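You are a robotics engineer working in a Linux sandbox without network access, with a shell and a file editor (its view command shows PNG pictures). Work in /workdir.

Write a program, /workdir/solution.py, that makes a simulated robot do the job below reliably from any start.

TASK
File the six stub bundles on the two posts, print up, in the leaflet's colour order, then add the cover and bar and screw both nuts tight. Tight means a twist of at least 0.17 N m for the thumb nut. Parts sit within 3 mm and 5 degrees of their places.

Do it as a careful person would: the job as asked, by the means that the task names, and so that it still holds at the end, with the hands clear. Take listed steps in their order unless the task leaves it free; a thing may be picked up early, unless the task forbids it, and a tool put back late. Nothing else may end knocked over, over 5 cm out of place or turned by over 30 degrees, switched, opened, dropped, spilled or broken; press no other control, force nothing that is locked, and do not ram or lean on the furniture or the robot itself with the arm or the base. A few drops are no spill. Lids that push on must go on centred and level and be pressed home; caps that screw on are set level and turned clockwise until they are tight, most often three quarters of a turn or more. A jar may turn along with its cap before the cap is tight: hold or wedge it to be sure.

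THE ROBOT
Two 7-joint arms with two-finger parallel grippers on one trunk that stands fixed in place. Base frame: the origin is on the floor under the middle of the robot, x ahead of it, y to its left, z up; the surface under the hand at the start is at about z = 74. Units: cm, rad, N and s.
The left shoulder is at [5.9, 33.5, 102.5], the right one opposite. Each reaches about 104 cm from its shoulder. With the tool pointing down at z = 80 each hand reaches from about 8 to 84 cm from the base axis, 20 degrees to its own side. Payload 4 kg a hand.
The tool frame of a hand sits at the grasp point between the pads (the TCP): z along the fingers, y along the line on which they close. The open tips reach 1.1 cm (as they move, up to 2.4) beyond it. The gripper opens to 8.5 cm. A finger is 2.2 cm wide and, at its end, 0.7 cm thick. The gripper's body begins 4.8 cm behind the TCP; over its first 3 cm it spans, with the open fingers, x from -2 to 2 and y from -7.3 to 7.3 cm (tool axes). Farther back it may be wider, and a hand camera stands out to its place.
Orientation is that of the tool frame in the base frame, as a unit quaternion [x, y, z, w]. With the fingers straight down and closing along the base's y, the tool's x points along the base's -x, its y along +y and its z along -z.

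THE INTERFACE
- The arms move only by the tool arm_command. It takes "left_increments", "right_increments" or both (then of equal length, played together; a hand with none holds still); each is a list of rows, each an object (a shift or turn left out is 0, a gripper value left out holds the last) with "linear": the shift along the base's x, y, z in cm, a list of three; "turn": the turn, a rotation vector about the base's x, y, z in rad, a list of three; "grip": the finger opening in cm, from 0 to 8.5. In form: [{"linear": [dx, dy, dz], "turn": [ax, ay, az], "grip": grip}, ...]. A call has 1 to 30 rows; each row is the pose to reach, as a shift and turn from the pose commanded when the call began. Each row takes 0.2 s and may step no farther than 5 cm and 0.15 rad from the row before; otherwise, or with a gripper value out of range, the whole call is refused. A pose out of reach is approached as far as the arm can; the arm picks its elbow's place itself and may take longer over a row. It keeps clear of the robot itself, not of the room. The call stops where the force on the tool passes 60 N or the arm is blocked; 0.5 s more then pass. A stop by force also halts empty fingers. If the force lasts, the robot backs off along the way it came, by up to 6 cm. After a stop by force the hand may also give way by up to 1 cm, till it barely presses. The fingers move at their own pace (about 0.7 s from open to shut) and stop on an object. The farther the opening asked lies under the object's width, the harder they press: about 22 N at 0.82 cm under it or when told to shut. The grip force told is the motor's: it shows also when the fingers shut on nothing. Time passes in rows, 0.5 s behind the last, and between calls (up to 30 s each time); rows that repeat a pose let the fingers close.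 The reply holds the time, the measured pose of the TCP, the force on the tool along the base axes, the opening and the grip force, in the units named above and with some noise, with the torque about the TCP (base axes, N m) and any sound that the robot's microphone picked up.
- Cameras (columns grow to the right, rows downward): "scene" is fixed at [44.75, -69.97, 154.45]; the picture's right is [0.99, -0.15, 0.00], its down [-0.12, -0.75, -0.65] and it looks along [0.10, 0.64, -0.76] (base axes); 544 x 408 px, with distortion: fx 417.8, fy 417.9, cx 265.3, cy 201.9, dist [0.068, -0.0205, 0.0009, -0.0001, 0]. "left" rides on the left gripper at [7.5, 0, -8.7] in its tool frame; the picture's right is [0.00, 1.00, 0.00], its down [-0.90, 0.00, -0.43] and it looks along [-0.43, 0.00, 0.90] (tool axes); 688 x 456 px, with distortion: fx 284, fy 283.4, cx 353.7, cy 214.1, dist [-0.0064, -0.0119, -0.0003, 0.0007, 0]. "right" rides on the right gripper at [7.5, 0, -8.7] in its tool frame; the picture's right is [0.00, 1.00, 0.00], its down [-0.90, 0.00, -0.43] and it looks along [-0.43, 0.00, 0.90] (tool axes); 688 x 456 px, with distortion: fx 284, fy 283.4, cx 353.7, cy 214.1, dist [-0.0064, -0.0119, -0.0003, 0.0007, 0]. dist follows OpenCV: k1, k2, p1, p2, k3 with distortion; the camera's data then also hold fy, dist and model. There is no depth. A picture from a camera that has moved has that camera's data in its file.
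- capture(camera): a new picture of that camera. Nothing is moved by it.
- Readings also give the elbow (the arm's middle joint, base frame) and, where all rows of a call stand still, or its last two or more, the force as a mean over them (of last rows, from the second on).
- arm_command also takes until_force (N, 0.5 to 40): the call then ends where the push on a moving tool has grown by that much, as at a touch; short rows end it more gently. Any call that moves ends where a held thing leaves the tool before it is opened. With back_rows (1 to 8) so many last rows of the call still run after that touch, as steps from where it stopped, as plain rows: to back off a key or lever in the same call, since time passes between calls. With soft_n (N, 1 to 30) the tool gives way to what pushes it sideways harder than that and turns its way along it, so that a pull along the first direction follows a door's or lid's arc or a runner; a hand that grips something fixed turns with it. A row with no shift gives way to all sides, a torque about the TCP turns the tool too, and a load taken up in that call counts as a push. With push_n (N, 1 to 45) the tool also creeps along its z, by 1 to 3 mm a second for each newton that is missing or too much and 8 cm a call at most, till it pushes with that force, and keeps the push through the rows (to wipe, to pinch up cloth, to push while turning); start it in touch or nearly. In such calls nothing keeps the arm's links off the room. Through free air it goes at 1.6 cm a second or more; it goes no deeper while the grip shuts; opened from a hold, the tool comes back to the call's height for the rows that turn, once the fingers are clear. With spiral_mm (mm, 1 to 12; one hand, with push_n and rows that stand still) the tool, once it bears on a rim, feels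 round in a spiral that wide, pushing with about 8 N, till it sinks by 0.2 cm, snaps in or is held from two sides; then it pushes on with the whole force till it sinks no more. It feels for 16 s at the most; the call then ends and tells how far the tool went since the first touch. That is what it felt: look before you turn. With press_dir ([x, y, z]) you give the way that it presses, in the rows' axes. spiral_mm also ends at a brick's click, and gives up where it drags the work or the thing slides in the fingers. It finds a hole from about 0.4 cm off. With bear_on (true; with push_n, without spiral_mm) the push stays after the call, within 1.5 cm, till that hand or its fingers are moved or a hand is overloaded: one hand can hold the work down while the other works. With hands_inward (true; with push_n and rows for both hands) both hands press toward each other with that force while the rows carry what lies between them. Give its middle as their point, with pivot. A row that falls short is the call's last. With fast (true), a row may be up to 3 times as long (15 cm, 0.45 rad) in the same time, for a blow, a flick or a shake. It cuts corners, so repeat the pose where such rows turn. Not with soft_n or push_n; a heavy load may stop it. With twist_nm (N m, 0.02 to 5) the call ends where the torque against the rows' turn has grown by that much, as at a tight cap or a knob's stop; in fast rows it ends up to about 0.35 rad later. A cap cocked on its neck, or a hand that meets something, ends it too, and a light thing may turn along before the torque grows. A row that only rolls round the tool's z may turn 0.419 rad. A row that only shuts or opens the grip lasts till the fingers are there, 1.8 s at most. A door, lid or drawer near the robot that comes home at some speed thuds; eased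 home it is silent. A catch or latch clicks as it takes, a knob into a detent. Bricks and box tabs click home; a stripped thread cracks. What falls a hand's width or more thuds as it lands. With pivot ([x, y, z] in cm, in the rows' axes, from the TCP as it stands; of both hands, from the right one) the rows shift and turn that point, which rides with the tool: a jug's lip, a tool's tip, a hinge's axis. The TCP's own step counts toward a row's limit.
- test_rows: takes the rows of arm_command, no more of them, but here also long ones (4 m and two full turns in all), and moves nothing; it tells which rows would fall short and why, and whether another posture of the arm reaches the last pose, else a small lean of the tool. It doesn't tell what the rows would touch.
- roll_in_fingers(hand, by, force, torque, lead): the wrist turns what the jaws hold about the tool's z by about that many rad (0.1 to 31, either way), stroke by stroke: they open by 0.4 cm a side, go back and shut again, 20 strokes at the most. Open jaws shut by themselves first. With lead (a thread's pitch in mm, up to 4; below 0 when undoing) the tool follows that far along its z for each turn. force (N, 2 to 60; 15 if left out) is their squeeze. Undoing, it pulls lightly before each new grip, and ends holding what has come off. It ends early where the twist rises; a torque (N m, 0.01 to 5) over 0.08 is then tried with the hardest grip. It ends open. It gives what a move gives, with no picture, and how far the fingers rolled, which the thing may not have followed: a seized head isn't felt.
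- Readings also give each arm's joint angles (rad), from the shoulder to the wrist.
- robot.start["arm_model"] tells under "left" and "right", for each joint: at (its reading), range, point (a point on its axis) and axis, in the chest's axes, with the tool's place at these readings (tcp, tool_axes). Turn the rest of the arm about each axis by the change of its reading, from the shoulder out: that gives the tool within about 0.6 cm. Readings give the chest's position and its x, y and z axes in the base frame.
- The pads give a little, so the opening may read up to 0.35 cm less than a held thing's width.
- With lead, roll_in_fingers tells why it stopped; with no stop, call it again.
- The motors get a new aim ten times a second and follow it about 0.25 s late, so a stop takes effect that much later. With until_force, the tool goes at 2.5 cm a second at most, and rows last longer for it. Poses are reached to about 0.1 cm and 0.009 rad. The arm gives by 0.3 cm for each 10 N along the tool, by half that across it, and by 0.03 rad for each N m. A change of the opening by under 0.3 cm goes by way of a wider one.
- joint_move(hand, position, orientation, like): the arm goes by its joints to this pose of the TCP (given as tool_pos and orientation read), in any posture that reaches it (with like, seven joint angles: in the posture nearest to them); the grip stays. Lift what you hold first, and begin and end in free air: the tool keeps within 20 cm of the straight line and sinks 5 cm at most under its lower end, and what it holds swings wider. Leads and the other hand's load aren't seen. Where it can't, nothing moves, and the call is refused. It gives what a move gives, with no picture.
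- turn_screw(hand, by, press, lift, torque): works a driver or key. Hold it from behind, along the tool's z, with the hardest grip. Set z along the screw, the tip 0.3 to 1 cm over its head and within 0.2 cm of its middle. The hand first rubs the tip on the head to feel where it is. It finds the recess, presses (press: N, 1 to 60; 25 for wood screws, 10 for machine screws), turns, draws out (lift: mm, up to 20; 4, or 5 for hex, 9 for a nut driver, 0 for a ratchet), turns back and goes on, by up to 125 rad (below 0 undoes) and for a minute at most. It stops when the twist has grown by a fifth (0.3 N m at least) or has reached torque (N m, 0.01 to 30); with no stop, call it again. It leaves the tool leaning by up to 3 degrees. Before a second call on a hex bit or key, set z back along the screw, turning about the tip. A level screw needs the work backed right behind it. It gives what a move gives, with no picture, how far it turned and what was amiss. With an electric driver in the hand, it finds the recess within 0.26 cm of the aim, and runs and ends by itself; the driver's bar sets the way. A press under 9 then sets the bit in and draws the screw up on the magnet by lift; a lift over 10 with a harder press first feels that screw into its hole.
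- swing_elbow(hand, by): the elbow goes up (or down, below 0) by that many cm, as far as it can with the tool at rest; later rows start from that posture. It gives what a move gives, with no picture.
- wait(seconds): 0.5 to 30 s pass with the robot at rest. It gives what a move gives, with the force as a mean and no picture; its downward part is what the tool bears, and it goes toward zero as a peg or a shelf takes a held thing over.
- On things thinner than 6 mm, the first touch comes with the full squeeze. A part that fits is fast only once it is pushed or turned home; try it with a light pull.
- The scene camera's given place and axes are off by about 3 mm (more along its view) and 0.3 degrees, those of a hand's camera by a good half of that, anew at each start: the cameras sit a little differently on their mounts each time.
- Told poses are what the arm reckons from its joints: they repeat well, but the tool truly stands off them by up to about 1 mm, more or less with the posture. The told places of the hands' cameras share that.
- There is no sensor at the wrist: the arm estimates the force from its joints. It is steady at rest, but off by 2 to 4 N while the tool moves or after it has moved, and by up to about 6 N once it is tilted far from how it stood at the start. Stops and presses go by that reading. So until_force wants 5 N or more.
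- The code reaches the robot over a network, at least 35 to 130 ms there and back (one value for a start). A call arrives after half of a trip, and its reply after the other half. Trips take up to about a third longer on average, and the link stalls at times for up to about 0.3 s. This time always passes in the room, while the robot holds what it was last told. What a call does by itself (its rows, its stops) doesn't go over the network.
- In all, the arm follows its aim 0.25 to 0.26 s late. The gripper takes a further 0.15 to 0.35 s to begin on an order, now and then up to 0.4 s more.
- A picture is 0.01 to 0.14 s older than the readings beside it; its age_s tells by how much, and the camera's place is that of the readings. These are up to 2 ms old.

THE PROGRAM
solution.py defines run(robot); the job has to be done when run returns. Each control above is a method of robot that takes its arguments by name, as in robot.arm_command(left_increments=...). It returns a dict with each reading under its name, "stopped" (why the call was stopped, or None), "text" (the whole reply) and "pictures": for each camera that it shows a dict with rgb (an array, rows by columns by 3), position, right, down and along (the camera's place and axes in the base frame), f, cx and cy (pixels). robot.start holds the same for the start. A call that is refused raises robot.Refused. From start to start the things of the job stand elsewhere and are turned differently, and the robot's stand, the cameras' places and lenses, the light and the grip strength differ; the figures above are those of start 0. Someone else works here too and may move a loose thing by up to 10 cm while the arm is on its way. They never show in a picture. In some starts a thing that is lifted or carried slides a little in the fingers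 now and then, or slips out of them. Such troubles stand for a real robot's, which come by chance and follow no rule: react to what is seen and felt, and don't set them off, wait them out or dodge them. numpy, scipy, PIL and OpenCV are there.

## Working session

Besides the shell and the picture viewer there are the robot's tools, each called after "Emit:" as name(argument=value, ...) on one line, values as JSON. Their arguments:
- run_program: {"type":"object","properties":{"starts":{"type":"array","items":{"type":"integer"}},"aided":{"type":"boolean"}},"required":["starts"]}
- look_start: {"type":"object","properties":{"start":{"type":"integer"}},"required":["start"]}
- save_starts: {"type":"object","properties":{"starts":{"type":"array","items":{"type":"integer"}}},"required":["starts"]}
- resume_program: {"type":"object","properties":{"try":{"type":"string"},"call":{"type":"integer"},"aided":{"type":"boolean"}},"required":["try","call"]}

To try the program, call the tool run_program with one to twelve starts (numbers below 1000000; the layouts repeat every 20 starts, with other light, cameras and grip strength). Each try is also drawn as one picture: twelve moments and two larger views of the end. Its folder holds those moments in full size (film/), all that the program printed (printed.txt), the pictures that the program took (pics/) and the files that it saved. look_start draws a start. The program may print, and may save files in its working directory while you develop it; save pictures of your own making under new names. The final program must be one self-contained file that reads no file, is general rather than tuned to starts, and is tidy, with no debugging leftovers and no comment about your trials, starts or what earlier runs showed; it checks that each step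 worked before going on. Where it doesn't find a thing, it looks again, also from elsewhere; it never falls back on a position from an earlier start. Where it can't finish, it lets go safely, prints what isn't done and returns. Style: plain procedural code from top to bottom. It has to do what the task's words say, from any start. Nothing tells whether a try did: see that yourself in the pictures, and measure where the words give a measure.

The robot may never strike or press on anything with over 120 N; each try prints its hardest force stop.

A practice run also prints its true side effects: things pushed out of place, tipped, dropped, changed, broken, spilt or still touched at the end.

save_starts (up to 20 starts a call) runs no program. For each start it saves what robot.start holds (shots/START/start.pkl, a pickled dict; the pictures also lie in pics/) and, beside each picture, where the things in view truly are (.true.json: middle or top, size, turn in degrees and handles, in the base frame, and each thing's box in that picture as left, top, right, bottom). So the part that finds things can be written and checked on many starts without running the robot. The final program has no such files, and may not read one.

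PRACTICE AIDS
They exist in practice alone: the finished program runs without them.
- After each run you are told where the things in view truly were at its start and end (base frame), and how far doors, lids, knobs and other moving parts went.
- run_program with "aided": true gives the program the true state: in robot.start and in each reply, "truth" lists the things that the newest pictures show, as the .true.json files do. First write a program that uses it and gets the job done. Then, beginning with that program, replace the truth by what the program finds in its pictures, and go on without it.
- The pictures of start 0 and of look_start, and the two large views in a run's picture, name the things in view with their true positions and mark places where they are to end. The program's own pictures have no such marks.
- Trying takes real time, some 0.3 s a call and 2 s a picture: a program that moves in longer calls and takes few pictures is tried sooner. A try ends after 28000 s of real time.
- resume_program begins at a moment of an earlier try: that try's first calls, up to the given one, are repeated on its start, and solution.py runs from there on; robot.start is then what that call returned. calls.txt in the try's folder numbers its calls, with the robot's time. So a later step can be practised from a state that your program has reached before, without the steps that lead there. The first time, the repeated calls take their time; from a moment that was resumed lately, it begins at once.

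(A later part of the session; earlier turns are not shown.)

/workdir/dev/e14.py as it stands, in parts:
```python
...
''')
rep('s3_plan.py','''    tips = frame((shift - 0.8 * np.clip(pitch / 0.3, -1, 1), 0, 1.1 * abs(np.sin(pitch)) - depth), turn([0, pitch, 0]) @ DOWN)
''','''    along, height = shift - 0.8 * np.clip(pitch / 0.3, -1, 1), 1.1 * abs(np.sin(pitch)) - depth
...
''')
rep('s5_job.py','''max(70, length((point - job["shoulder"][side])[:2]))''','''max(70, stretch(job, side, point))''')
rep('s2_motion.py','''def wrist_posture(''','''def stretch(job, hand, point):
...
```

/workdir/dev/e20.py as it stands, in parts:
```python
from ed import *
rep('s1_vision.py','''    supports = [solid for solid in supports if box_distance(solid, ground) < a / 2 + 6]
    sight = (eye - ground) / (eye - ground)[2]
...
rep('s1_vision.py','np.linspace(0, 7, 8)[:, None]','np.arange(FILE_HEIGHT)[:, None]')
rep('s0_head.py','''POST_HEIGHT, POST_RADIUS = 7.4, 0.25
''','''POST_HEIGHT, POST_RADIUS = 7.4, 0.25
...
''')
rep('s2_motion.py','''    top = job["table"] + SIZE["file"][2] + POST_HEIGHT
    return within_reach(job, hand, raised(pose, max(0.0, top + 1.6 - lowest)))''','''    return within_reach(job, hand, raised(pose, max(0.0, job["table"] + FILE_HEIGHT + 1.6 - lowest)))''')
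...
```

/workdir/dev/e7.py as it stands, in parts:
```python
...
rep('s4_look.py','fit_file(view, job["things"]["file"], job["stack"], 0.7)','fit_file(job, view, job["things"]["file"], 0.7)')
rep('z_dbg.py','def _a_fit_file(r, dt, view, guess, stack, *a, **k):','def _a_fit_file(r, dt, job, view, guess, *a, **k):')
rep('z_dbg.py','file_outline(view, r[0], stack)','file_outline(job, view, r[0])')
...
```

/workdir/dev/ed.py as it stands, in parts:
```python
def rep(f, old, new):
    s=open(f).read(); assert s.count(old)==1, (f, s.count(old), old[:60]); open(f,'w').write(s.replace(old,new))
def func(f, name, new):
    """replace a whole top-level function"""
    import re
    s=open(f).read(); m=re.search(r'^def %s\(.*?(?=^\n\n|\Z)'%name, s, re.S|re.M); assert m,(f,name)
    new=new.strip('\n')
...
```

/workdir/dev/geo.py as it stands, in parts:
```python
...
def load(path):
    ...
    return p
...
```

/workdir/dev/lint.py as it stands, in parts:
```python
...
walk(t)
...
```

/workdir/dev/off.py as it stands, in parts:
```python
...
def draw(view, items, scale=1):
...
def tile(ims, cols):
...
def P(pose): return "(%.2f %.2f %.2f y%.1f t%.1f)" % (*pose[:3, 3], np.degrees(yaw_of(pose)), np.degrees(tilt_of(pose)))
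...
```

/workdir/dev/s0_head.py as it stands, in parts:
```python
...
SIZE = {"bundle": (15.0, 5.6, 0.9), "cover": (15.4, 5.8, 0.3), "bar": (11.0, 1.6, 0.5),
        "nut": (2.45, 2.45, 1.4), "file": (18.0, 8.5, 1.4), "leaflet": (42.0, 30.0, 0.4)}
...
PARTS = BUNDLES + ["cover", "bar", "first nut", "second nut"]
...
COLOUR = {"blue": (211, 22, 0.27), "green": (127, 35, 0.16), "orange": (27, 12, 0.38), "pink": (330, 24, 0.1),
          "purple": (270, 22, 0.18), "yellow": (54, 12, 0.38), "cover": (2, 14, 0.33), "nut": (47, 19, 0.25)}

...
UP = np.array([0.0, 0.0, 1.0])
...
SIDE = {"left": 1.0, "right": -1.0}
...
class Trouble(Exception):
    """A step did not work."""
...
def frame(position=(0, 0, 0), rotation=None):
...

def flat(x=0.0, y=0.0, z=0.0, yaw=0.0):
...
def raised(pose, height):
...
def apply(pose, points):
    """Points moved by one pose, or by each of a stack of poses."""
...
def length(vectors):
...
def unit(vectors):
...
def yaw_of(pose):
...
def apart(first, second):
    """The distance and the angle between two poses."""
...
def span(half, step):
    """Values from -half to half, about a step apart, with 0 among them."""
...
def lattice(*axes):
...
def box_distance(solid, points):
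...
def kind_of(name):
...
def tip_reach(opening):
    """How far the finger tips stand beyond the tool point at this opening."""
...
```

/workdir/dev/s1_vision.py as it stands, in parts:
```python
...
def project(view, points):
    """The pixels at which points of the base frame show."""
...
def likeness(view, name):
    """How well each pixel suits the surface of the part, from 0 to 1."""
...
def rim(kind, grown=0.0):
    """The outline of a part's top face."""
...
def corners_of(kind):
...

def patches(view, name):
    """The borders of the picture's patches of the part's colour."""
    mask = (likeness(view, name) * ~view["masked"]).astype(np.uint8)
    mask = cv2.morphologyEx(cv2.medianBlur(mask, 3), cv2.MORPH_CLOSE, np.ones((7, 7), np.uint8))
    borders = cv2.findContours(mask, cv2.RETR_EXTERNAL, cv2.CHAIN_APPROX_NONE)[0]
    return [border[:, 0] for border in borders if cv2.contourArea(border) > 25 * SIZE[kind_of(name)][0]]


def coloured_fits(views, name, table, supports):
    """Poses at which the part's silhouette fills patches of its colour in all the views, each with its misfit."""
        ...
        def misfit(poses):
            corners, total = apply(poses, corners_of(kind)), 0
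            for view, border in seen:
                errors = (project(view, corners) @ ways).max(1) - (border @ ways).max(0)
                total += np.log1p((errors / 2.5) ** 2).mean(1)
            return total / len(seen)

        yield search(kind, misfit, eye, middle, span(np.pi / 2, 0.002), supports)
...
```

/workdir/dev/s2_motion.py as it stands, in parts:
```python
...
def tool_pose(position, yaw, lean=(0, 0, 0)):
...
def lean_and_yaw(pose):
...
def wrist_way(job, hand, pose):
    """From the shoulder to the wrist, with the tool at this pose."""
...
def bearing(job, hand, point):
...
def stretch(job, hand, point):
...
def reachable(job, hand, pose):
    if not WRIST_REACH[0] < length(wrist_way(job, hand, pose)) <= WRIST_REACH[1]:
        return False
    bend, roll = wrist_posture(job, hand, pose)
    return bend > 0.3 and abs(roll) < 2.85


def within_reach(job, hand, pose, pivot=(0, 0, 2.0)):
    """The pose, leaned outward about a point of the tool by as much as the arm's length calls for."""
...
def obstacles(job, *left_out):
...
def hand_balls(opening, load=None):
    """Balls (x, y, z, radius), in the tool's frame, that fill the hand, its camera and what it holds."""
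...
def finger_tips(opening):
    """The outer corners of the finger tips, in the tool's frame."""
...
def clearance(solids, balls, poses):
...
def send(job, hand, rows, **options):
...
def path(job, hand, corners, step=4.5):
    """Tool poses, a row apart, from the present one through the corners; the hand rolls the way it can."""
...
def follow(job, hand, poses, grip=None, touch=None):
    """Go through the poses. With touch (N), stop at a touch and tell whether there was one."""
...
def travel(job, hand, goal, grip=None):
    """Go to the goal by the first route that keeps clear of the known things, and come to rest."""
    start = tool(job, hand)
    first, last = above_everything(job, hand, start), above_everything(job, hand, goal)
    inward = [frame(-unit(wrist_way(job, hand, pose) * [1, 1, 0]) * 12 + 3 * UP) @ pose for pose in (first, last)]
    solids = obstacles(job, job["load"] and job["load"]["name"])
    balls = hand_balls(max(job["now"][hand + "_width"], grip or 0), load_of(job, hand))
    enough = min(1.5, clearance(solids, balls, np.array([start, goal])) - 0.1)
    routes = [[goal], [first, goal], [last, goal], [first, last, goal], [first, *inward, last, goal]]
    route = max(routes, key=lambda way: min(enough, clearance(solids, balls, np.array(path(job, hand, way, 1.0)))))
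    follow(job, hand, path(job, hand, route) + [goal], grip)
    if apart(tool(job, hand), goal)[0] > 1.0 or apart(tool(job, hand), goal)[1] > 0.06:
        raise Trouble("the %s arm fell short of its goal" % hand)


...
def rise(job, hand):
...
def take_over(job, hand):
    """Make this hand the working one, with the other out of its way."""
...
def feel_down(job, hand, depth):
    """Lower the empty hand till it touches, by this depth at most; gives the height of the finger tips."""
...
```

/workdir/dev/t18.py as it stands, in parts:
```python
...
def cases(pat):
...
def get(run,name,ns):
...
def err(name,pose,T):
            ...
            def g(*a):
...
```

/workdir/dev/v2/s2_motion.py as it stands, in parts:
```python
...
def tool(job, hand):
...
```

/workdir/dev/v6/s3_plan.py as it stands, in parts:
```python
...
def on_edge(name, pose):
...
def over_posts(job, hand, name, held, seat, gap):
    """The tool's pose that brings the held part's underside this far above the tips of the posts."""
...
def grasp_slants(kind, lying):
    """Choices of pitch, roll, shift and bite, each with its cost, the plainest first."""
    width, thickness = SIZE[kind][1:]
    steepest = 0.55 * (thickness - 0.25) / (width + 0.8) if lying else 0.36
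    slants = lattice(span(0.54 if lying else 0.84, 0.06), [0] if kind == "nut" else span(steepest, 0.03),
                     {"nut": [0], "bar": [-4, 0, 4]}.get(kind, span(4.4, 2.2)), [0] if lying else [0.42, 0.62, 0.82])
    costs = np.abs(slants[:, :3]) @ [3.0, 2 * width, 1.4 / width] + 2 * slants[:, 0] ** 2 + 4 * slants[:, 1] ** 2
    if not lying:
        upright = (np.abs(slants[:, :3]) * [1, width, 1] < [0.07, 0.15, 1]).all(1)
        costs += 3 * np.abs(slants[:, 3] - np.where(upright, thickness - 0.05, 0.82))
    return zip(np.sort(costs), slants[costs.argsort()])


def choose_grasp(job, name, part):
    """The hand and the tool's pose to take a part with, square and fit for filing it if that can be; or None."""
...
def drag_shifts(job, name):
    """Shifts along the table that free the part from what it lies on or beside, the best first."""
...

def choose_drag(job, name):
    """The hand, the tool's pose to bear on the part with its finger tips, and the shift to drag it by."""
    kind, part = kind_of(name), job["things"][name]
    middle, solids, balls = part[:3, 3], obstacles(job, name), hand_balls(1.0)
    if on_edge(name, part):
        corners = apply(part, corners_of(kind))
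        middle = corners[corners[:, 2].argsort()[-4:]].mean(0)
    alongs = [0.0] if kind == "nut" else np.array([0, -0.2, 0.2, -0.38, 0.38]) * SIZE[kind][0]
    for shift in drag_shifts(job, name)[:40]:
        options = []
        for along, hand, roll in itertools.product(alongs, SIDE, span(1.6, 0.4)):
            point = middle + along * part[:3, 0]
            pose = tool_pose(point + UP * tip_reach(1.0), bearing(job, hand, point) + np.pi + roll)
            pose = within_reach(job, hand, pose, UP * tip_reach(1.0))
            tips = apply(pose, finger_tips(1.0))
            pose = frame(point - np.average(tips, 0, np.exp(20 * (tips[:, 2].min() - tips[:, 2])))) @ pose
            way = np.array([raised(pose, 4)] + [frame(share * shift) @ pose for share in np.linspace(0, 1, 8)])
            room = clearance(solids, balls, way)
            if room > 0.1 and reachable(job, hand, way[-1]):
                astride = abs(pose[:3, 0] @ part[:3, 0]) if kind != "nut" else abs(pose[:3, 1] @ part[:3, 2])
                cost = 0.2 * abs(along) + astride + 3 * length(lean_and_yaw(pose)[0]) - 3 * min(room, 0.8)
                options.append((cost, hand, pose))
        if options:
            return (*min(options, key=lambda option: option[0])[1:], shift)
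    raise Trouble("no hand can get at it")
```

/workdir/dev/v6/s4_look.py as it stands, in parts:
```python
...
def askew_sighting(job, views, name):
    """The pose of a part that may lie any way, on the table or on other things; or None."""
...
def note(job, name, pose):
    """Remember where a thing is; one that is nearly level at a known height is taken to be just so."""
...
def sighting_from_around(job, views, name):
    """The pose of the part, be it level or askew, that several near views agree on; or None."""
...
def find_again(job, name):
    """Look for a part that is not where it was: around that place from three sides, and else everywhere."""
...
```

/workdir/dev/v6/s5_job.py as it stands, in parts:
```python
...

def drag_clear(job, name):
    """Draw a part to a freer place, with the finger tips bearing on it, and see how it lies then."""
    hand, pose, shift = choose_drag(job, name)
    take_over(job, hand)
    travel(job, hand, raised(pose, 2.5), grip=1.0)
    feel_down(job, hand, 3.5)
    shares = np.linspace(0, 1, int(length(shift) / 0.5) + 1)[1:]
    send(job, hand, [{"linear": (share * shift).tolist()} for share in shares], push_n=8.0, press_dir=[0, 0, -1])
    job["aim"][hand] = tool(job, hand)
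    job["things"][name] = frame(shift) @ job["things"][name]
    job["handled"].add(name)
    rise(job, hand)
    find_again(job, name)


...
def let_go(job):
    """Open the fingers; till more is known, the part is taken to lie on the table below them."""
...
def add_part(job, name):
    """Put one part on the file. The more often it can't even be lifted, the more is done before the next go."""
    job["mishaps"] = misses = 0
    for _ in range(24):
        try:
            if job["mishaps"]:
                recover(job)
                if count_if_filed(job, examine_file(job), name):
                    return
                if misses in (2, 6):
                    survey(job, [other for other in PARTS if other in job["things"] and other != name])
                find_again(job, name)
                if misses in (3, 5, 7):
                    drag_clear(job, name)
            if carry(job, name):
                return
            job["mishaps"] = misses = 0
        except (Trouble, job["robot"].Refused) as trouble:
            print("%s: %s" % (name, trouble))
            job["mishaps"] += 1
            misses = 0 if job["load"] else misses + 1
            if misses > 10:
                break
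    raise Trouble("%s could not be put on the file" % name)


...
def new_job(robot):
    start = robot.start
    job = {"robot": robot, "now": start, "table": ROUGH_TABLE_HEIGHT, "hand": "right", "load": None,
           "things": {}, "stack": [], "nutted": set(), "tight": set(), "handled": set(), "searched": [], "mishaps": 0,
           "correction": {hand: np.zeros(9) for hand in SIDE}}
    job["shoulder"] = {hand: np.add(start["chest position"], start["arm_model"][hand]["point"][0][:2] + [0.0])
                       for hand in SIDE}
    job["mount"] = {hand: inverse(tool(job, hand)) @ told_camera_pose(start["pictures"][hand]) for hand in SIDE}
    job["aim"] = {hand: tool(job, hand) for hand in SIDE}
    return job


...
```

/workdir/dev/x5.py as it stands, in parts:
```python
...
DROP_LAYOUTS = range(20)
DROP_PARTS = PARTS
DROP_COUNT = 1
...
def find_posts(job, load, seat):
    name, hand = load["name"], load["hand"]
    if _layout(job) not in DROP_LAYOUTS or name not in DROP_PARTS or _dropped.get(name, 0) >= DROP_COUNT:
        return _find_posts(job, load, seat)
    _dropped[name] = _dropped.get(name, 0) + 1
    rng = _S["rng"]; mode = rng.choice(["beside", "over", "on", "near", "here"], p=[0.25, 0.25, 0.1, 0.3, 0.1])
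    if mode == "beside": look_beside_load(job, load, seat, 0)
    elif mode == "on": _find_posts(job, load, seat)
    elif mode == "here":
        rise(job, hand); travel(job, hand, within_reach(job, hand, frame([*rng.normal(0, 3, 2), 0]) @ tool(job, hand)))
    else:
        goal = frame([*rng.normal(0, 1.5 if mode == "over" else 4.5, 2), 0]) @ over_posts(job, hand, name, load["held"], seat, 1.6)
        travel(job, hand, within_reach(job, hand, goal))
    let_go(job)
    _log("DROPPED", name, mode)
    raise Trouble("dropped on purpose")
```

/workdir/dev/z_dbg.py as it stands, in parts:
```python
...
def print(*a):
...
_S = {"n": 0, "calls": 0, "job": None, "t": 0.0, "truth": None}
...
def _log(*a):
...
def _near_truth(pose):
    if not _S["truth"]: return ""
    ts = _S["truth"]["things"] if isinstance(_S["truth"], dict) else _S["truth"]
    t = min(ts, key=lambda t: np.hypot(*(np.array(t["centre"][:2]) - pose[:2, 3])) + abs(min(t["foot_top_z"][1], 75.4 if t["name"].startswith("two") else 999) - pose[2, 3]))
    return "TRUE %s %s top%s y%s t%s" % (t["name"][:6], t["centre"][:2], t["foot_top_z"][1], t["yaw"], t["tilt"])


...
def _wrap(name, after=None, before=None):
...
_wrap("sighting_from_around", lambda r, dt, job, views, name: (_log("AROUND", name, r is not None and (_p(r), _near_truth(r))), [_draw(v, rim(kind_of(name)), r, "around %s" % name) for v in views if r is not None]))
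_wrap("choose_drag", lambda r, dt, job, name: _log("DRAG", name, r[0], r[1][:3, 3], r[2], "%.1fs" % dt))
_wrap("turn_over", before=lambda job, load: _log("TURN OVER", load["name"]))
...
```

View /workdir/m1.png

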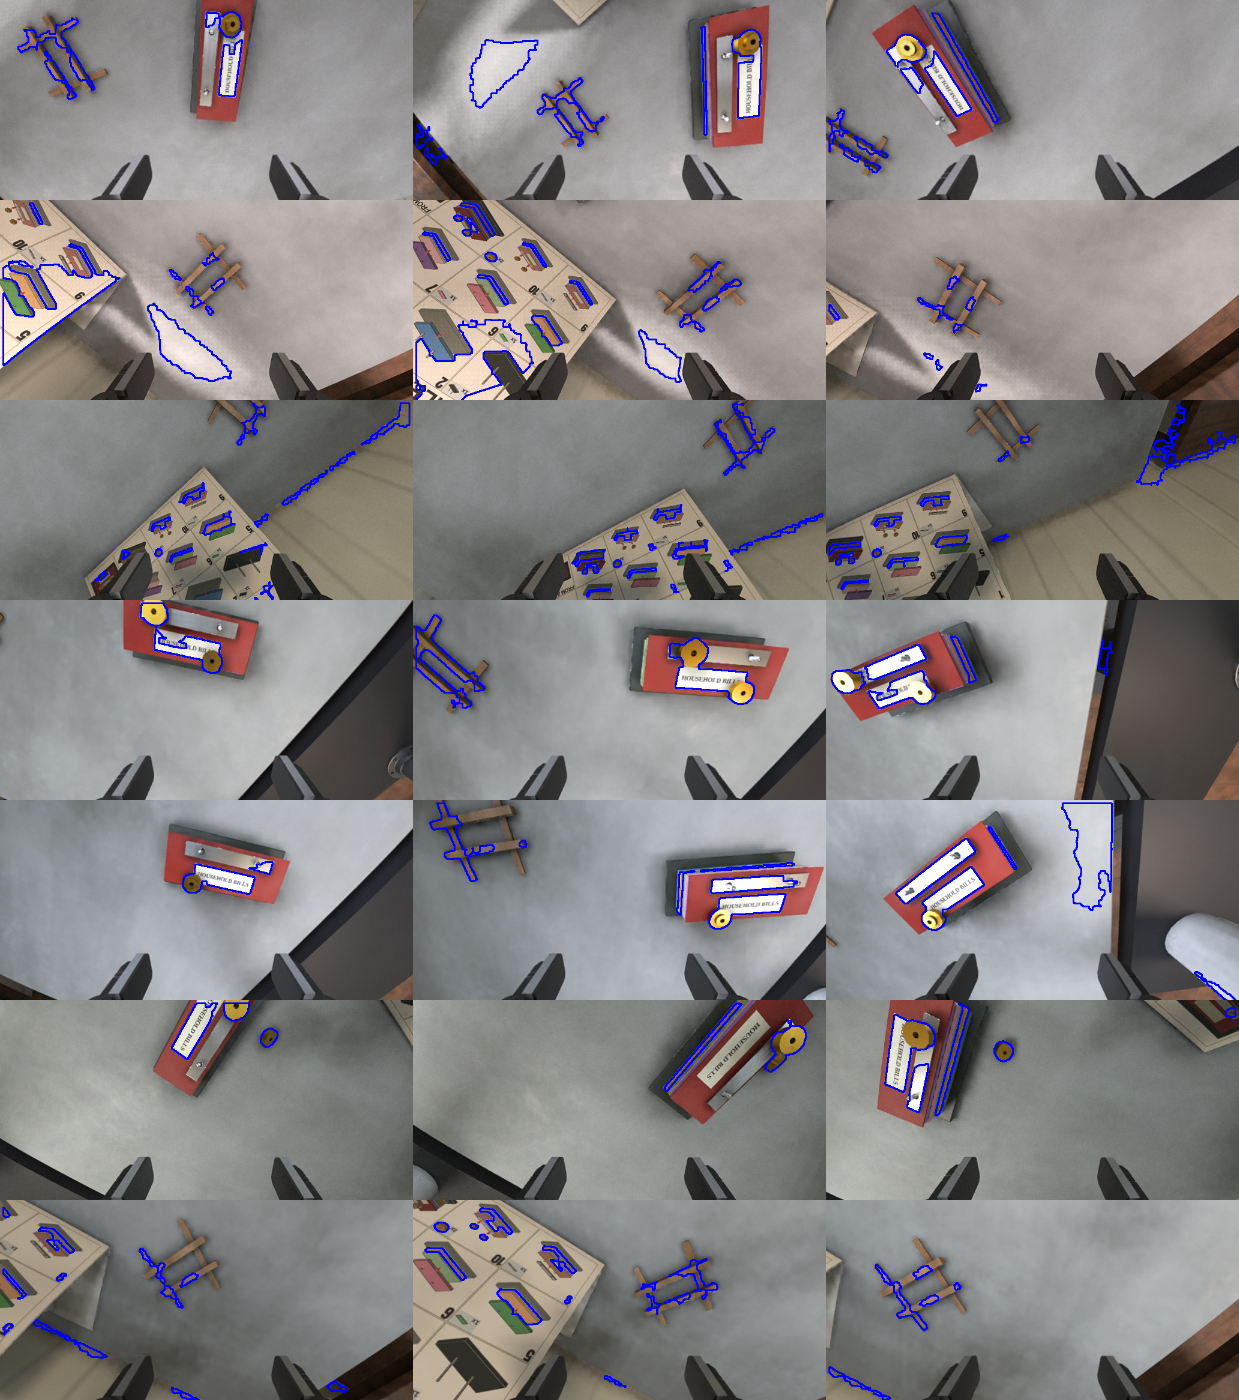

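```bash
cd /workdir/dev; cat > e21.py <<'E'
from ed import *
rep('s0_head.py','''"cover": (2, 14, 0.33), "nut": (47, 19, 0.25)}''','''"cover": (2, 14, 0.33), "nut": (47, 19, 0.25),
          "brass": (49, 16, 0.25)}''')
func('s1_vision.py','patches','''
def patches(view, name):
    """The borders of the picture's patches of the part's colour; a nut's glare would run into anything white."""
    kind = kind_of(name)
    mask = (likeness(view, "brass" if kind == "nut" else name) * ~view["masked"]).astype(np.uint8)
    mask = cv2.morphologyEx(cv2.medianBlur(mask, 3), cv2.MORPH_CLOSE, np.ones((7, 7), np.uint8))
    borders = cv2.findContours(mask, cv2.RETR_EXTERNAL, cv2.CHAIN_APPROX_NONE)[0]
    return [border[:, 0] for border in borders if cv2.contourArea(border) > 25 * SIZE[kind][0]]
''')
rep('s1_vision.py','''            corners, total = apply(poses, corners_of(kind)), 0
            for view, border in seen:
                errors = (project(view, corners) @ ways).max(1) - (border @ ways).max(0)
                total += np.log1p((errors / 2.5) ** 2).mean(1)
            return total / len(seen)
''','''            corners = apply(poses, corners_of(kind))
            errors = np.array([(project(view, corners) @ ways).max(1) - (border @ ways).max(0) for view, border in seen])
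            # The worst of three views counts for less, since the part may be half hidden in it.
            return np.average(np.sort(np.log1p((errors / 2.5) ** 2).mean(2), 0), 0, [1, 1, 0.3][:len(seen)])
''')
E
python e21.py; cat > r18.sh <<'E'
export OMP_NUM_THREADS=1; python t18.py 0 2 "$1" > ../tmp/a0.txt & python t18.py 1 2 "$1" > ../tmp/a1.txt; wait; sort ../tmp/a0.txt ../tmp/a1.txt > ../tmp/new.txt; wc -l ../tmp/new.txt; grep -v " ok " ../tmp/new.txt; echo; grep " ok " ../tmp/new.txt | awk '$(NF-2)>0.55 && $(NF-2)<9'; grep -E " ok 0\.[4-9]" ../tmp/new.txt
E
bash r18.sh ""
```

```text
178 ../tmp/new.txt
120 second nut 709 NONE None [49.5, 2.8, 82.7] 0 good 9.00 bad 1.79
120 second nut 731 NONE None [49.5, 2.8, 82.7] 0 good 9.00 bad 1.25
120 second nut 767 NONE None [49.5, 2.8, 82.7] 0 good 9.00 bad 2.02
120 second nut 787 NONE None [49.5, 2.8, 82.7] 0 good 9.00 bad 1.07
120 second nut 825 NONE None [49.5, 2.8, 82.7] 0 good 9.00 bad 1.66
142 cover 538 NONE None [56.0, -25.1, 76.8] 71 good 0.97 bad 9.00
142 first nut 704 NONE None [72.4, -30.6, 75.2] 90 good 9.00 bad 4.64
144 cover 359 NONE None [63.5, -15.2, 80.9] 0 good 1.38 bad 1.64
145 first nut 636 NONE None [74.1, -9.9, 82.0] 168 good 9.00 bad 1.12
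145 first nut 646 NONE None [74.1, -9.9, 82.0] 168 good 9.00 bad 9.00
145 first nut 657 NONE None [74.1, -9.9, 82.0] 168 good 9.00 bad 1.13
145 first nut 694 NONE None [74.1, -9.9, 82.0] 168 good 9.00 bad 9.00
145 first nut 730 NONE None [74.1, -9.9, 82.0] 168 good 9.00 bad 1.79
146 first nut 532 NONE None [44.8, 20.0, 81.8] 180 good 9.00 bad 2.51
146 first nut 605 NONE None [44.8, 20.0, 81.8] 180 good 9.00 bad 0.78
146 first nut 641 NONE None [44.8, 20.0, 81.8] 180 good 9.00 bad 1.21
146 first nut 692 NONE None [50.1, -9.1, 74.7] 0 good 0.04 bad 3.05
146 yellow 167 NONE None [41.4, 16.9, 78.9] 56 good 1.06 bad 9.00
148 second nut 662 NONE None [64.5, -9.8, 82.7] 0 good 0.24 bad 3.47
149 second nut 605 NONE None [71.0, -8.9, 82.7] 0 good 0.43 bad 4.71
157 second nut 676 NONE None [68.3, -1.0, 75.0] 45 good 9.00 bad 1.93

120 cover 481 ok 0.09 [42.6, -6.4, 74.1] 180 good 1.44 bad 9.00
144 cover 349 ok 0.07 [64.0, -12.9, 82.4] 31 good 0.58 bad 3.78
148 pink 307 ok 0.15 [56.8, -11.7, 76.0] 35 good 0.58 bad 9.00
158 cover 373 ok 0.08 [60.2, -27.0, 80.9] 0 good 0.60 bad 9.00
158 cover 400 ok 0.03 [60.2, -27.0, 80.9] 0 good 0.76 bad 9.00
158 cover 408 ok 0.08 [60.2, -27.0, 80.9] 0 good 0.58 bad 9.00
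120 second nut 688 ok 0.40 [41.9, 3.9, 81.8] 0 good 0.32 bad 3.06
145 first nut 597 ok 0.40 [74.1, -9.9, 82.0] 168 good 0.11 bad 9.00
146 first nut 496 ok 0.40 [44.8, 20.0, 81.8] 180 good 0.10 bad 9.00
148 first nut 595 ok 0.58 [71.3, -10.7, 74.7] 180 good 9.00 bad 9.00
148 second nut 683 ok 0.47 [81.8, -23.0, 74.7] 180 good 9.00 bad 9.00
148 second nut 699 ok 0.43 [75.8, -23.5, 74.7] 180 good 9.00 bad 9.00
```

```bash
cd /workdir/dev; cat > t19.py <<'E'
from t18 import *
ims=[]
for run,name,n in [('013_start145','first nut',597),('013_start120','second nut',688),('013_start146','first nut',496),('013_start142','cover',538),('013_start144','cover',359),('013_start146','yellow',167)]:
    ns=[c for c in cases(run) if c[2][-1]==n][0][2]
    job,views,T=get(run,name,ns)
    pose=sighting_from_around(job,views,name)
    if pose is not None:
        print(run,P(pose),P(askew_sighting(job,views,name)),err(name,pose,T)[1]['foot_top_z']); note(job,name,pose); g=choose_grasp(job,name,pose)
        print('  grasp',g and (g[0],apply(g[1],(0,0,tip_reach(2.45))),np.degrees(lean_and_yaw(g[1])[0])))
    for v in views:
        im=np.ascontiguousarray(v['lens']['rgb'][:,:,::-1]).copy() if pose is None else draw(v,[(rim(kind_of(name)),pose,'')])
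        for b in patches(v,name): cv2.polylines(im,[b],True,(255,0,0),1)
        ims.append(cv2.resize(im,None,fx=.66,fy=.66,interpolation=cv2.INTER_AREA)[:200])
cv2.imwrite('/workdir/m1.png',tile(ims,3))
E
python t19.py
```

```text
013_start145 (74.09 -9.90 82.31 y64.2 t7.7) (74.04 -9.84 82.56 y64.0 t9.7) [81.0, 83.1]
  grasp ('right', array([74.16, -9.94, 81.69]), array([-3.43, -6.86,  0.  ]))
013_start120 (42.40 3.92 82.69 y-23.6 t43.5) (42.40 3.92 82.69 y-23.6 t43.5) [81.1, 82.5]
  grasp ('left', array([41.85,  4.05, 82.09]), array([ 9.68, 42.42, -0.  ]))
013_start146 (44.85 19.95 82.11 y-5.4 t0.4) (44.81 19.92 82.46 y-2.4 t4.8) [81.1, 82.5]
  grasp ('left', array([44.86, 19.95, 81.29]), array([ 0.14, -0.35,  0.  ]))
```

View /workdir/m1.png

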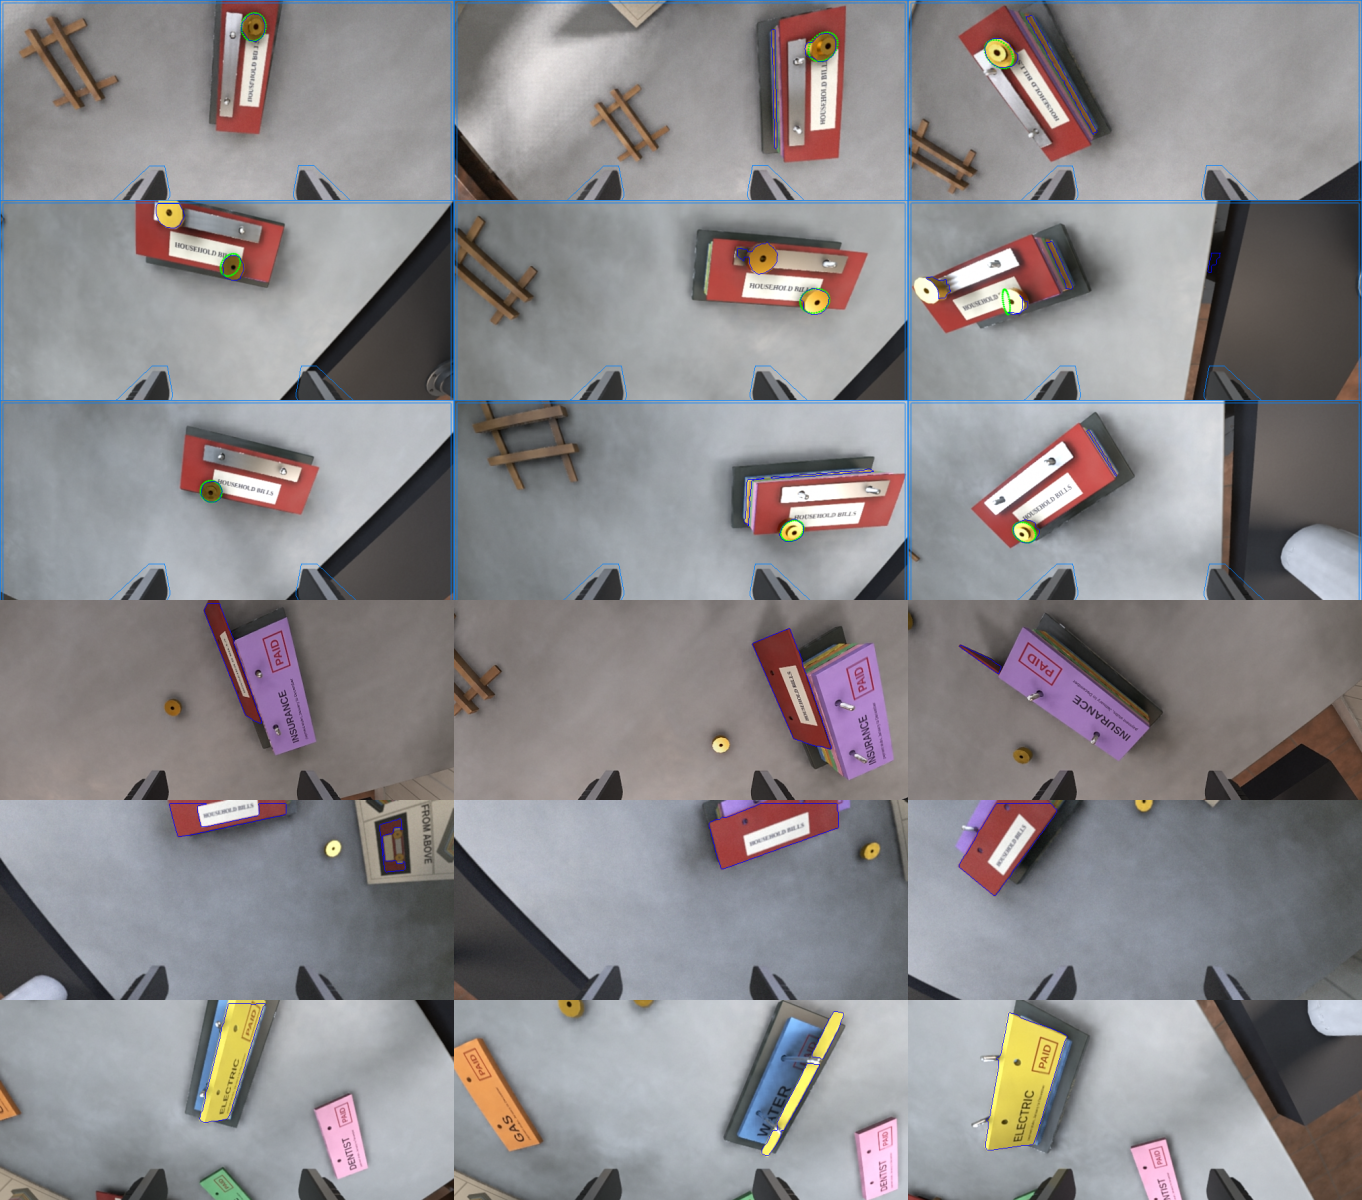

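```bash
cd /workdir/dev; cat > e22.py <<'E'
from ed import *
rep('s1_vision.py','''            errors = np.array([(project(view, corners) @ ways).max(1) - (border @ ways).max(0) for view, border in seen])
            # The worst of three views counts for less, since the part may be half hidden in it.
            return np.average(np.sort(np.log1p((errors / 2.5) ** 2).mean(2), 0), 0, [1, 1, 0.3][:len(seen)])
''','''            errors = [(project(view, corners) @ ways).max(1) - (border @ ways).max(0) for view, border in seen]
            # The worst view counts for less, as the part may be half hidden in it. A nut seldom rests half tipped.
            total = np.average(np.sort(np.log1p(np.square(errors) / 6.25).mean(2), 0), 0, [1, 1, 0.3][:len(seen)])
            return total + 0.25 * (kind == "nut") * np.sin(np.pi * poses[:, 2, 2] ** 2)
''')
rep('s2_motion.py','''    return bend > 0.3 and abs(roll) < 2.85
''','''    missed = any(side == hand and np.less(apart(pose, goal), (7.0, 0.5)).all() for side, goal in job["unreached"])
    return bend > 0.3 and abs(roll) < 2.85 and not missed
''')
rep('s2_motion.py','''        raise Trouble("the %s arm fell short''','''        job["unreached"].append((hand, goal))
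        raise Trouble("the %s arm fell short''')
rep('s5_job.py','''"handled": set(), "searched": [], "mishaps": 0,
           "correction"''','''"handled": set(), "searched": [],
           "unreached": [], "mishaps": 0, "correction"''')
rep('s5_job.py','''    job["mishaps"] = misses = 0
    for _ in range(24):''','''    job["mishaps"] = misses = 0
    job["unreached"].clear()
    for _ in range(24):''')
rep('s3_plan.py','''    slants = lattice(span(0.54 if lying else 0.84, 0.06), [0] if kind == "nut" else span(steepest, 0.03),
                     {"nut": [0], "bar": [-4, 0, 4]}.get(kind, span(4.4, 2.2)), [0] if lying else [0.42, 0.62, 0.82])
''','''    bites = [0] if lying else [min(0.42, thickness), 0.62, 0.82]
    slants = lattice(span(0.54 if lying else 0.84, 0.06), [0] if kind == "nut" else span(steepest, 0.03),
                     {"nut": [0], "bar": [-4, 0, 4]}.get(kind, span(4.4, 2.2)), bites)
''')
s=open('s3_plan.py').read()
i=s.index('def choose_drag(')
s=s[:i]+'''def tips_on(job, hand, point, yaw):
    """The pose of the nearly shut hand that has the lowest of its finger tips on the point."""
    pose = tool_pose(point, yaw)
    for _ in range(3):
        tips = apply(pose, finger_tips(1.0))
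        pose = frame(point - np.average(tips, 0, np.exp(20 * (tips[:, 2].min() - tips[:, 2])))) @ pose
        pose = within_reach(job, hand, pose, UP * tip_reach(1.0))
    return pose


def choose_drag(job, name):
    """The hand, the tool's pose to bear on the part with its finger tips, and the shift to drag it by; or None."""
    kind, part = kind_of(name), job["things"][name]
    middle, solids, balls = part[:3, 3], obstacles(job, name), hand_balls(1.0)
    if on_edge(name, part):
        corners = apply(part, corners_of(kind))
        middle = corners[corners[:, 2].argsort()[-4:]].mean(0)
    alongs = [0.0] if kind == "nut" else np.array([0, -0.2, 0.2, -0.38, 0.38]) * SIZE[kind][0]
    holds = [(along, hand, tips_on(job, hand, middle + along * part[:3, 0], bearing(job, hand, middle) + np.pi + roll))
             for along, hand, roll in itertools.product(alongs, SIDE, span(1.6, 0.4))]
    for shift in drag_shifts(job, name)[:40]:
        options = []
        for along, hand, pose in holds:
            way = np.array([raised(pose, 4)] + [frame(share * shift) @ pose for share in np.linspace(0, 1, 8)])
            room, lean = clearance(solids, balls, way), length(lean_and_yaw(pose)[0])
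            if room > 0.1 and stretch(job, hand, middle) < 82 and reachable(job, hand, way[-1]):
                astride = abs(pose[:3, 0] @ part[:3, 0]) if kind != "nut" else abs(pose[:3, 1] @ part[:3, 2])
                options.append((0.2 * abs(along) + astride + 3 * lean - 3 * min(room, 0.8), hand, pose))
        if options:
            return (*min(options, key=lambda option: option[0])[1:], shift)
    return None


def choose_shove(job, name):
    """The hand and the tool's poses that shove a part by its end, along what it leans on; or None."""
    kind, part = kind_of(name), job["things"][name]
    solids, balls, options = obstacles(job, name), hand_balls(1.0), []
    middle = apply(part, corners_of(kind)).mean(0) - 0.4 * UP
    steps = np.linspace(-2.5 - SIZE[kind][0] / 2, 4.0, 12)
    for sense, aside, hand, quarter in itertools.product((-1, 1), span(0.8, 0.4), SIDE, range(4)):
        way = sense * unit(part[:3, 0] * [1, 1, 0])
        points = middle + aside * np.cross(UP, way) + steps[:, None] * way
        poses = [tips_on(job, hand, point, yaw_of(part) + quarter * np.pi / 2) for point in points]
        room = clearance(solids, balls, np.array([raised(poses[0], 4)] + poses))
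        if room > 0.1 and all(reachable(job, hand, pose) for pose in poses):
            ahead = (points + way * SIZE[kind][0]) * [1, 1, 0] + UP * job["table"]
            gap = min(box_distance(solid, ahead).min() for solid in obstacles(job, name, "file"))
            inside = cv2.pointPolygonTest(job["area"], tuple(ahead[-1, :2]), True)
            cost = abs(aside) + 3 * max(length(lean_and_yaw(pose)[0]) for pose in poses) - 3 * min(room, 0.6)
            options.append((cost - min(gap, 4.0) - 0.5 * min(inside, 0.0), hand, poses))
    return min(options, key=lambda option: option[0])[1:] if options else None


'''
open('s3_plan.py','w').write(s)
func('s5_job.py','drag_clear','''
def work_free(job, name):
    """Drag a part to a freer place with the finger tips bearing on it, or else shove it; see how it lies then."""
    drag = choose_drag(job, name)
    shove = None if drag else choose_shove(job, name)
    if drag:
        hand, pose, shift = drag
        take_over(job, hand)
        travel(job, hand, raised(pose, 2.5), grip=1.0)
        feel_down(job, hand, 3.5)
        shares = np.linspace(0, 1, int(length(shift) / 0.5) + 1)[1:]
        send(job, hand, [{"linear": (share * shift).tolist()} for share in shares], push_n=8.0, press_dir=[0, 0, -1])
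        job["aim"][hand] = tool(job, hand)
    elif shove:
        hand, poses = shove
        take_over(job, hand)
        travel(job, hand, within_reach(job, hand, raised(poses[0], 3.5)), grip=1.0)
        follow(job, hand, path(job, hand, poses, 0.5), touch=10.0)
        shift = (tool(job, hand) - poses[1])[:3, 3] * [1, 1, 0]
    else:
        raise Trouble("no hand can get at it")
    job["things"][name] = frame(shift) @ job["things"][name]
    job["handled"].add(name)
    rise(job, hand)
    find_again(job, name)
''')
s=open('s5_job.py').read().replace('drag_clear','work_free'); open('s5_job.py','w').write(s)
rep('z_dbg.py','''_log("DRAG", name, r[0], r[1][:3, 3], r[2], "%.1fs" % dt))''','''_log("DRAG", name, r and (r[0], r[1][:3, 3], r[2]), "%.1fs" % dt))
_wrap("choose_shove", lambda r, dt, job, name: _log("SHOVE", name, r and (r[0], r[1][0][:3, 3], r[1][-1][:3, 3]), "%.1fs" % dt))''')
E
python e22.py; cat > t20.py <<'E'
from t18 import *
for run,name,n in [('013_start120','second nut',688),('013_start141','pink',365),('013_start158','cover',373),('013_start158','cover',408),('013_start158','cover',418),('013_start151','cover',506)]:
    ns=[c for c in cases(run) if c[2][-1]==n][0][2] if n!=418 else [414,416,418]
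    job,views,T=get(run,name,ns)
    pose=sighting_from_around(job,views,name); note(job,name,pose); print(run,name,P(pose),'file',P(job['things']['file']))
    t=time.time(); g=choose_grasp(job,name,pose); print('  grasp',g and (g[0],apply(g[1],(0,0,tip_reach(SIZE[kind_of(name)][1]))),np.degrees(lean_and_yaw(g[1])[0])),round(time.time()-t,1))
    t=time.time(); d=choose_drag(job,name); print('  drag',d and (d[0],d[1][:3,3],np.degrees(lean_and_yaw(d[1])[0]),d[2],length(wrist_way(job,d[0],raised(d[1],2.5)))),round(time.time()-t,1))
    t=time.time(); d=choose_shove(job,name); print('  shove',d and (d[0],d[1][0][:3,3],d[1][-1][:3,3],np.degrees(lean_and_yaw(d[1][0])[0]),np.degrees(lean_and_yaw(d[1][0])[1])),round(time.time()-t,1))
E
python t20.py
```

```text
013_start120 second nut (41.94 3.97 82.62 y-100.3 t1.9) file (45.70 3.17 75.44 y-160.9 t0.0)
  grasp ('left', array([41.95,  3.94, 81.8 ]), array([-1.89, -0.35,  0.  ])) 0.2
  drag ('left', array([41.94,  3.97, 85.01]), array([ 0., -0.,  0.]), array([0., 7., 0.]), np.float64(48.894952614787535)) 0.0
  shove None 0.4
013_start141 pink (73.88 -4.72 76.99 y165.2 t64.9) file (71.94 -9.55 75.41 y168.3 t0.0)
  grasp None 3.7
  drag ('left', array([74.53, -6.27, 81.99]), array([ -6.44, -11.1 ,   0.  ]), array([0., 4., 0.]), np.float64(73.12724582540457)) 0.3
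  shove ('left', array([83.37, -7.66, 79.16]), array([70.92, -3.9 , 78.86]), array([-13.01, -25.27,   0.  ]), np.float64(-104.843244889413)) 1.8
013_start158 cover (60.15 -27.02 81.11 y86.2 t1.0) file (62.29 -25.62 75.43 y-90.2 t0.0)
  grasp ('right', array([ 60.13, -27.18,  80.87]), array([-3.35,  1.17,  0.  ])) 13.8
  drag ('right', array([ 60.15, -27.02,  83.5 ]), array([ 0., -0.,  0.]), array([-8.,  0.,  0.]), np.float64(56.369247882304116)) 0.4
  shove None 1.8
013_start158 cover (60.20 -27.02 81.12 y86.2 t2.0) file (62.43 -25.58 75.43 y-90.4 t0.0)
  grasp ('right', array([ 60.21, -26.86,  80.89]), array([ 3.27,  1.75, -0.  ])) 27.0
  drag ('right', array([ 60.2 , -27.02,  83.51]), array([ 0., -0.,  0.]), array([-8.,  0.,  0.]), np.float64(56.42654486650837)) 0.3
  shove None 2.0
013_start158 cover (58.09 -26.65 77.10 y-90.3 t64.1) file (62.43 -25.58 75.43 y-90.4 t0.0)
  grasp None 6.2
  drag None 2.5
  shove ('right', array([ 57.37, -36.85,  79.02]), array([ 57.44, -22.65,  79.02]), array([ 0., -0.,  0.]), np.float64(179.71409948278358)) 2.2
013_start151 cover (59.98 -14.43 76.74 y-36.8 t58.4) file (67.65 -13.87 75.50 y-32.0 t0.0)
  grasp None 10.6
  drag ('left', array([56.28, -9.6 , 81.52]), array([ 0., -0.,  0.]), array([-2.83, -2.83,  0.  ]), np.float64(67.07767246068438)) 0.2
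  shove ('right', array([ 67.74, -21.07,  78.65]), array([ 56.37, -12.57,  78.65]), array([ 0., -0.,  0.]), np.float64(53.20264785603063)) 0.8
```

```bash
cd /workdir/dev; python - <<'E'
from ed import *
rep('s5_job.py','travel(job, hand, raised(pose, 2.5), grip=1.0)','travel(job, hand, within_reach(job, hand, raised(pose, 2.5)), grip=1.0)')
s=open('x5.py').read()
s=s[:s.index('    rng = _S["rng"]; mode')]+'''    rng = _S["rng"]; kind = kind_of(name)
    if kind == "nut": off, gap = (rng.normal(0, 1.0), -rng.uniform(2.0, 3.0)), 0.4
    elif kind == "bar": off, gap = (rng.normal(0, 1.0), rng.choice([-2.2, -4.6, 1.6])), 0.6
    else: off, gap = (rng.normal(0, 1.5), rng.choice([-1, -1, 1]) * rng.uniform(3.0, 4.2) if rng.random() < 0.8 else -2.0), 1.0
    goal = over_posts(job, hand, name, load["held"], flat(*off) @ seat, gap)
    travel(job, hand, goal)
    let_go(job)
    _log("DROPPED", name, np.array(off))
    raise Trouble("dropped on purpose")
'''
s=s.replace('DROP_PARTS = PARTS','DROP_PARTS = ["pink", "purple", "cover", "bar", "first nut", "second nut"]')
open('x6.py','w').write(s)
E
python build.py final; python lint.py | grep -v "unused local"; python build.py skip x6.py
```

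```text
1805 lines
unused globals {'run'}
long lines []
1980 lines
```

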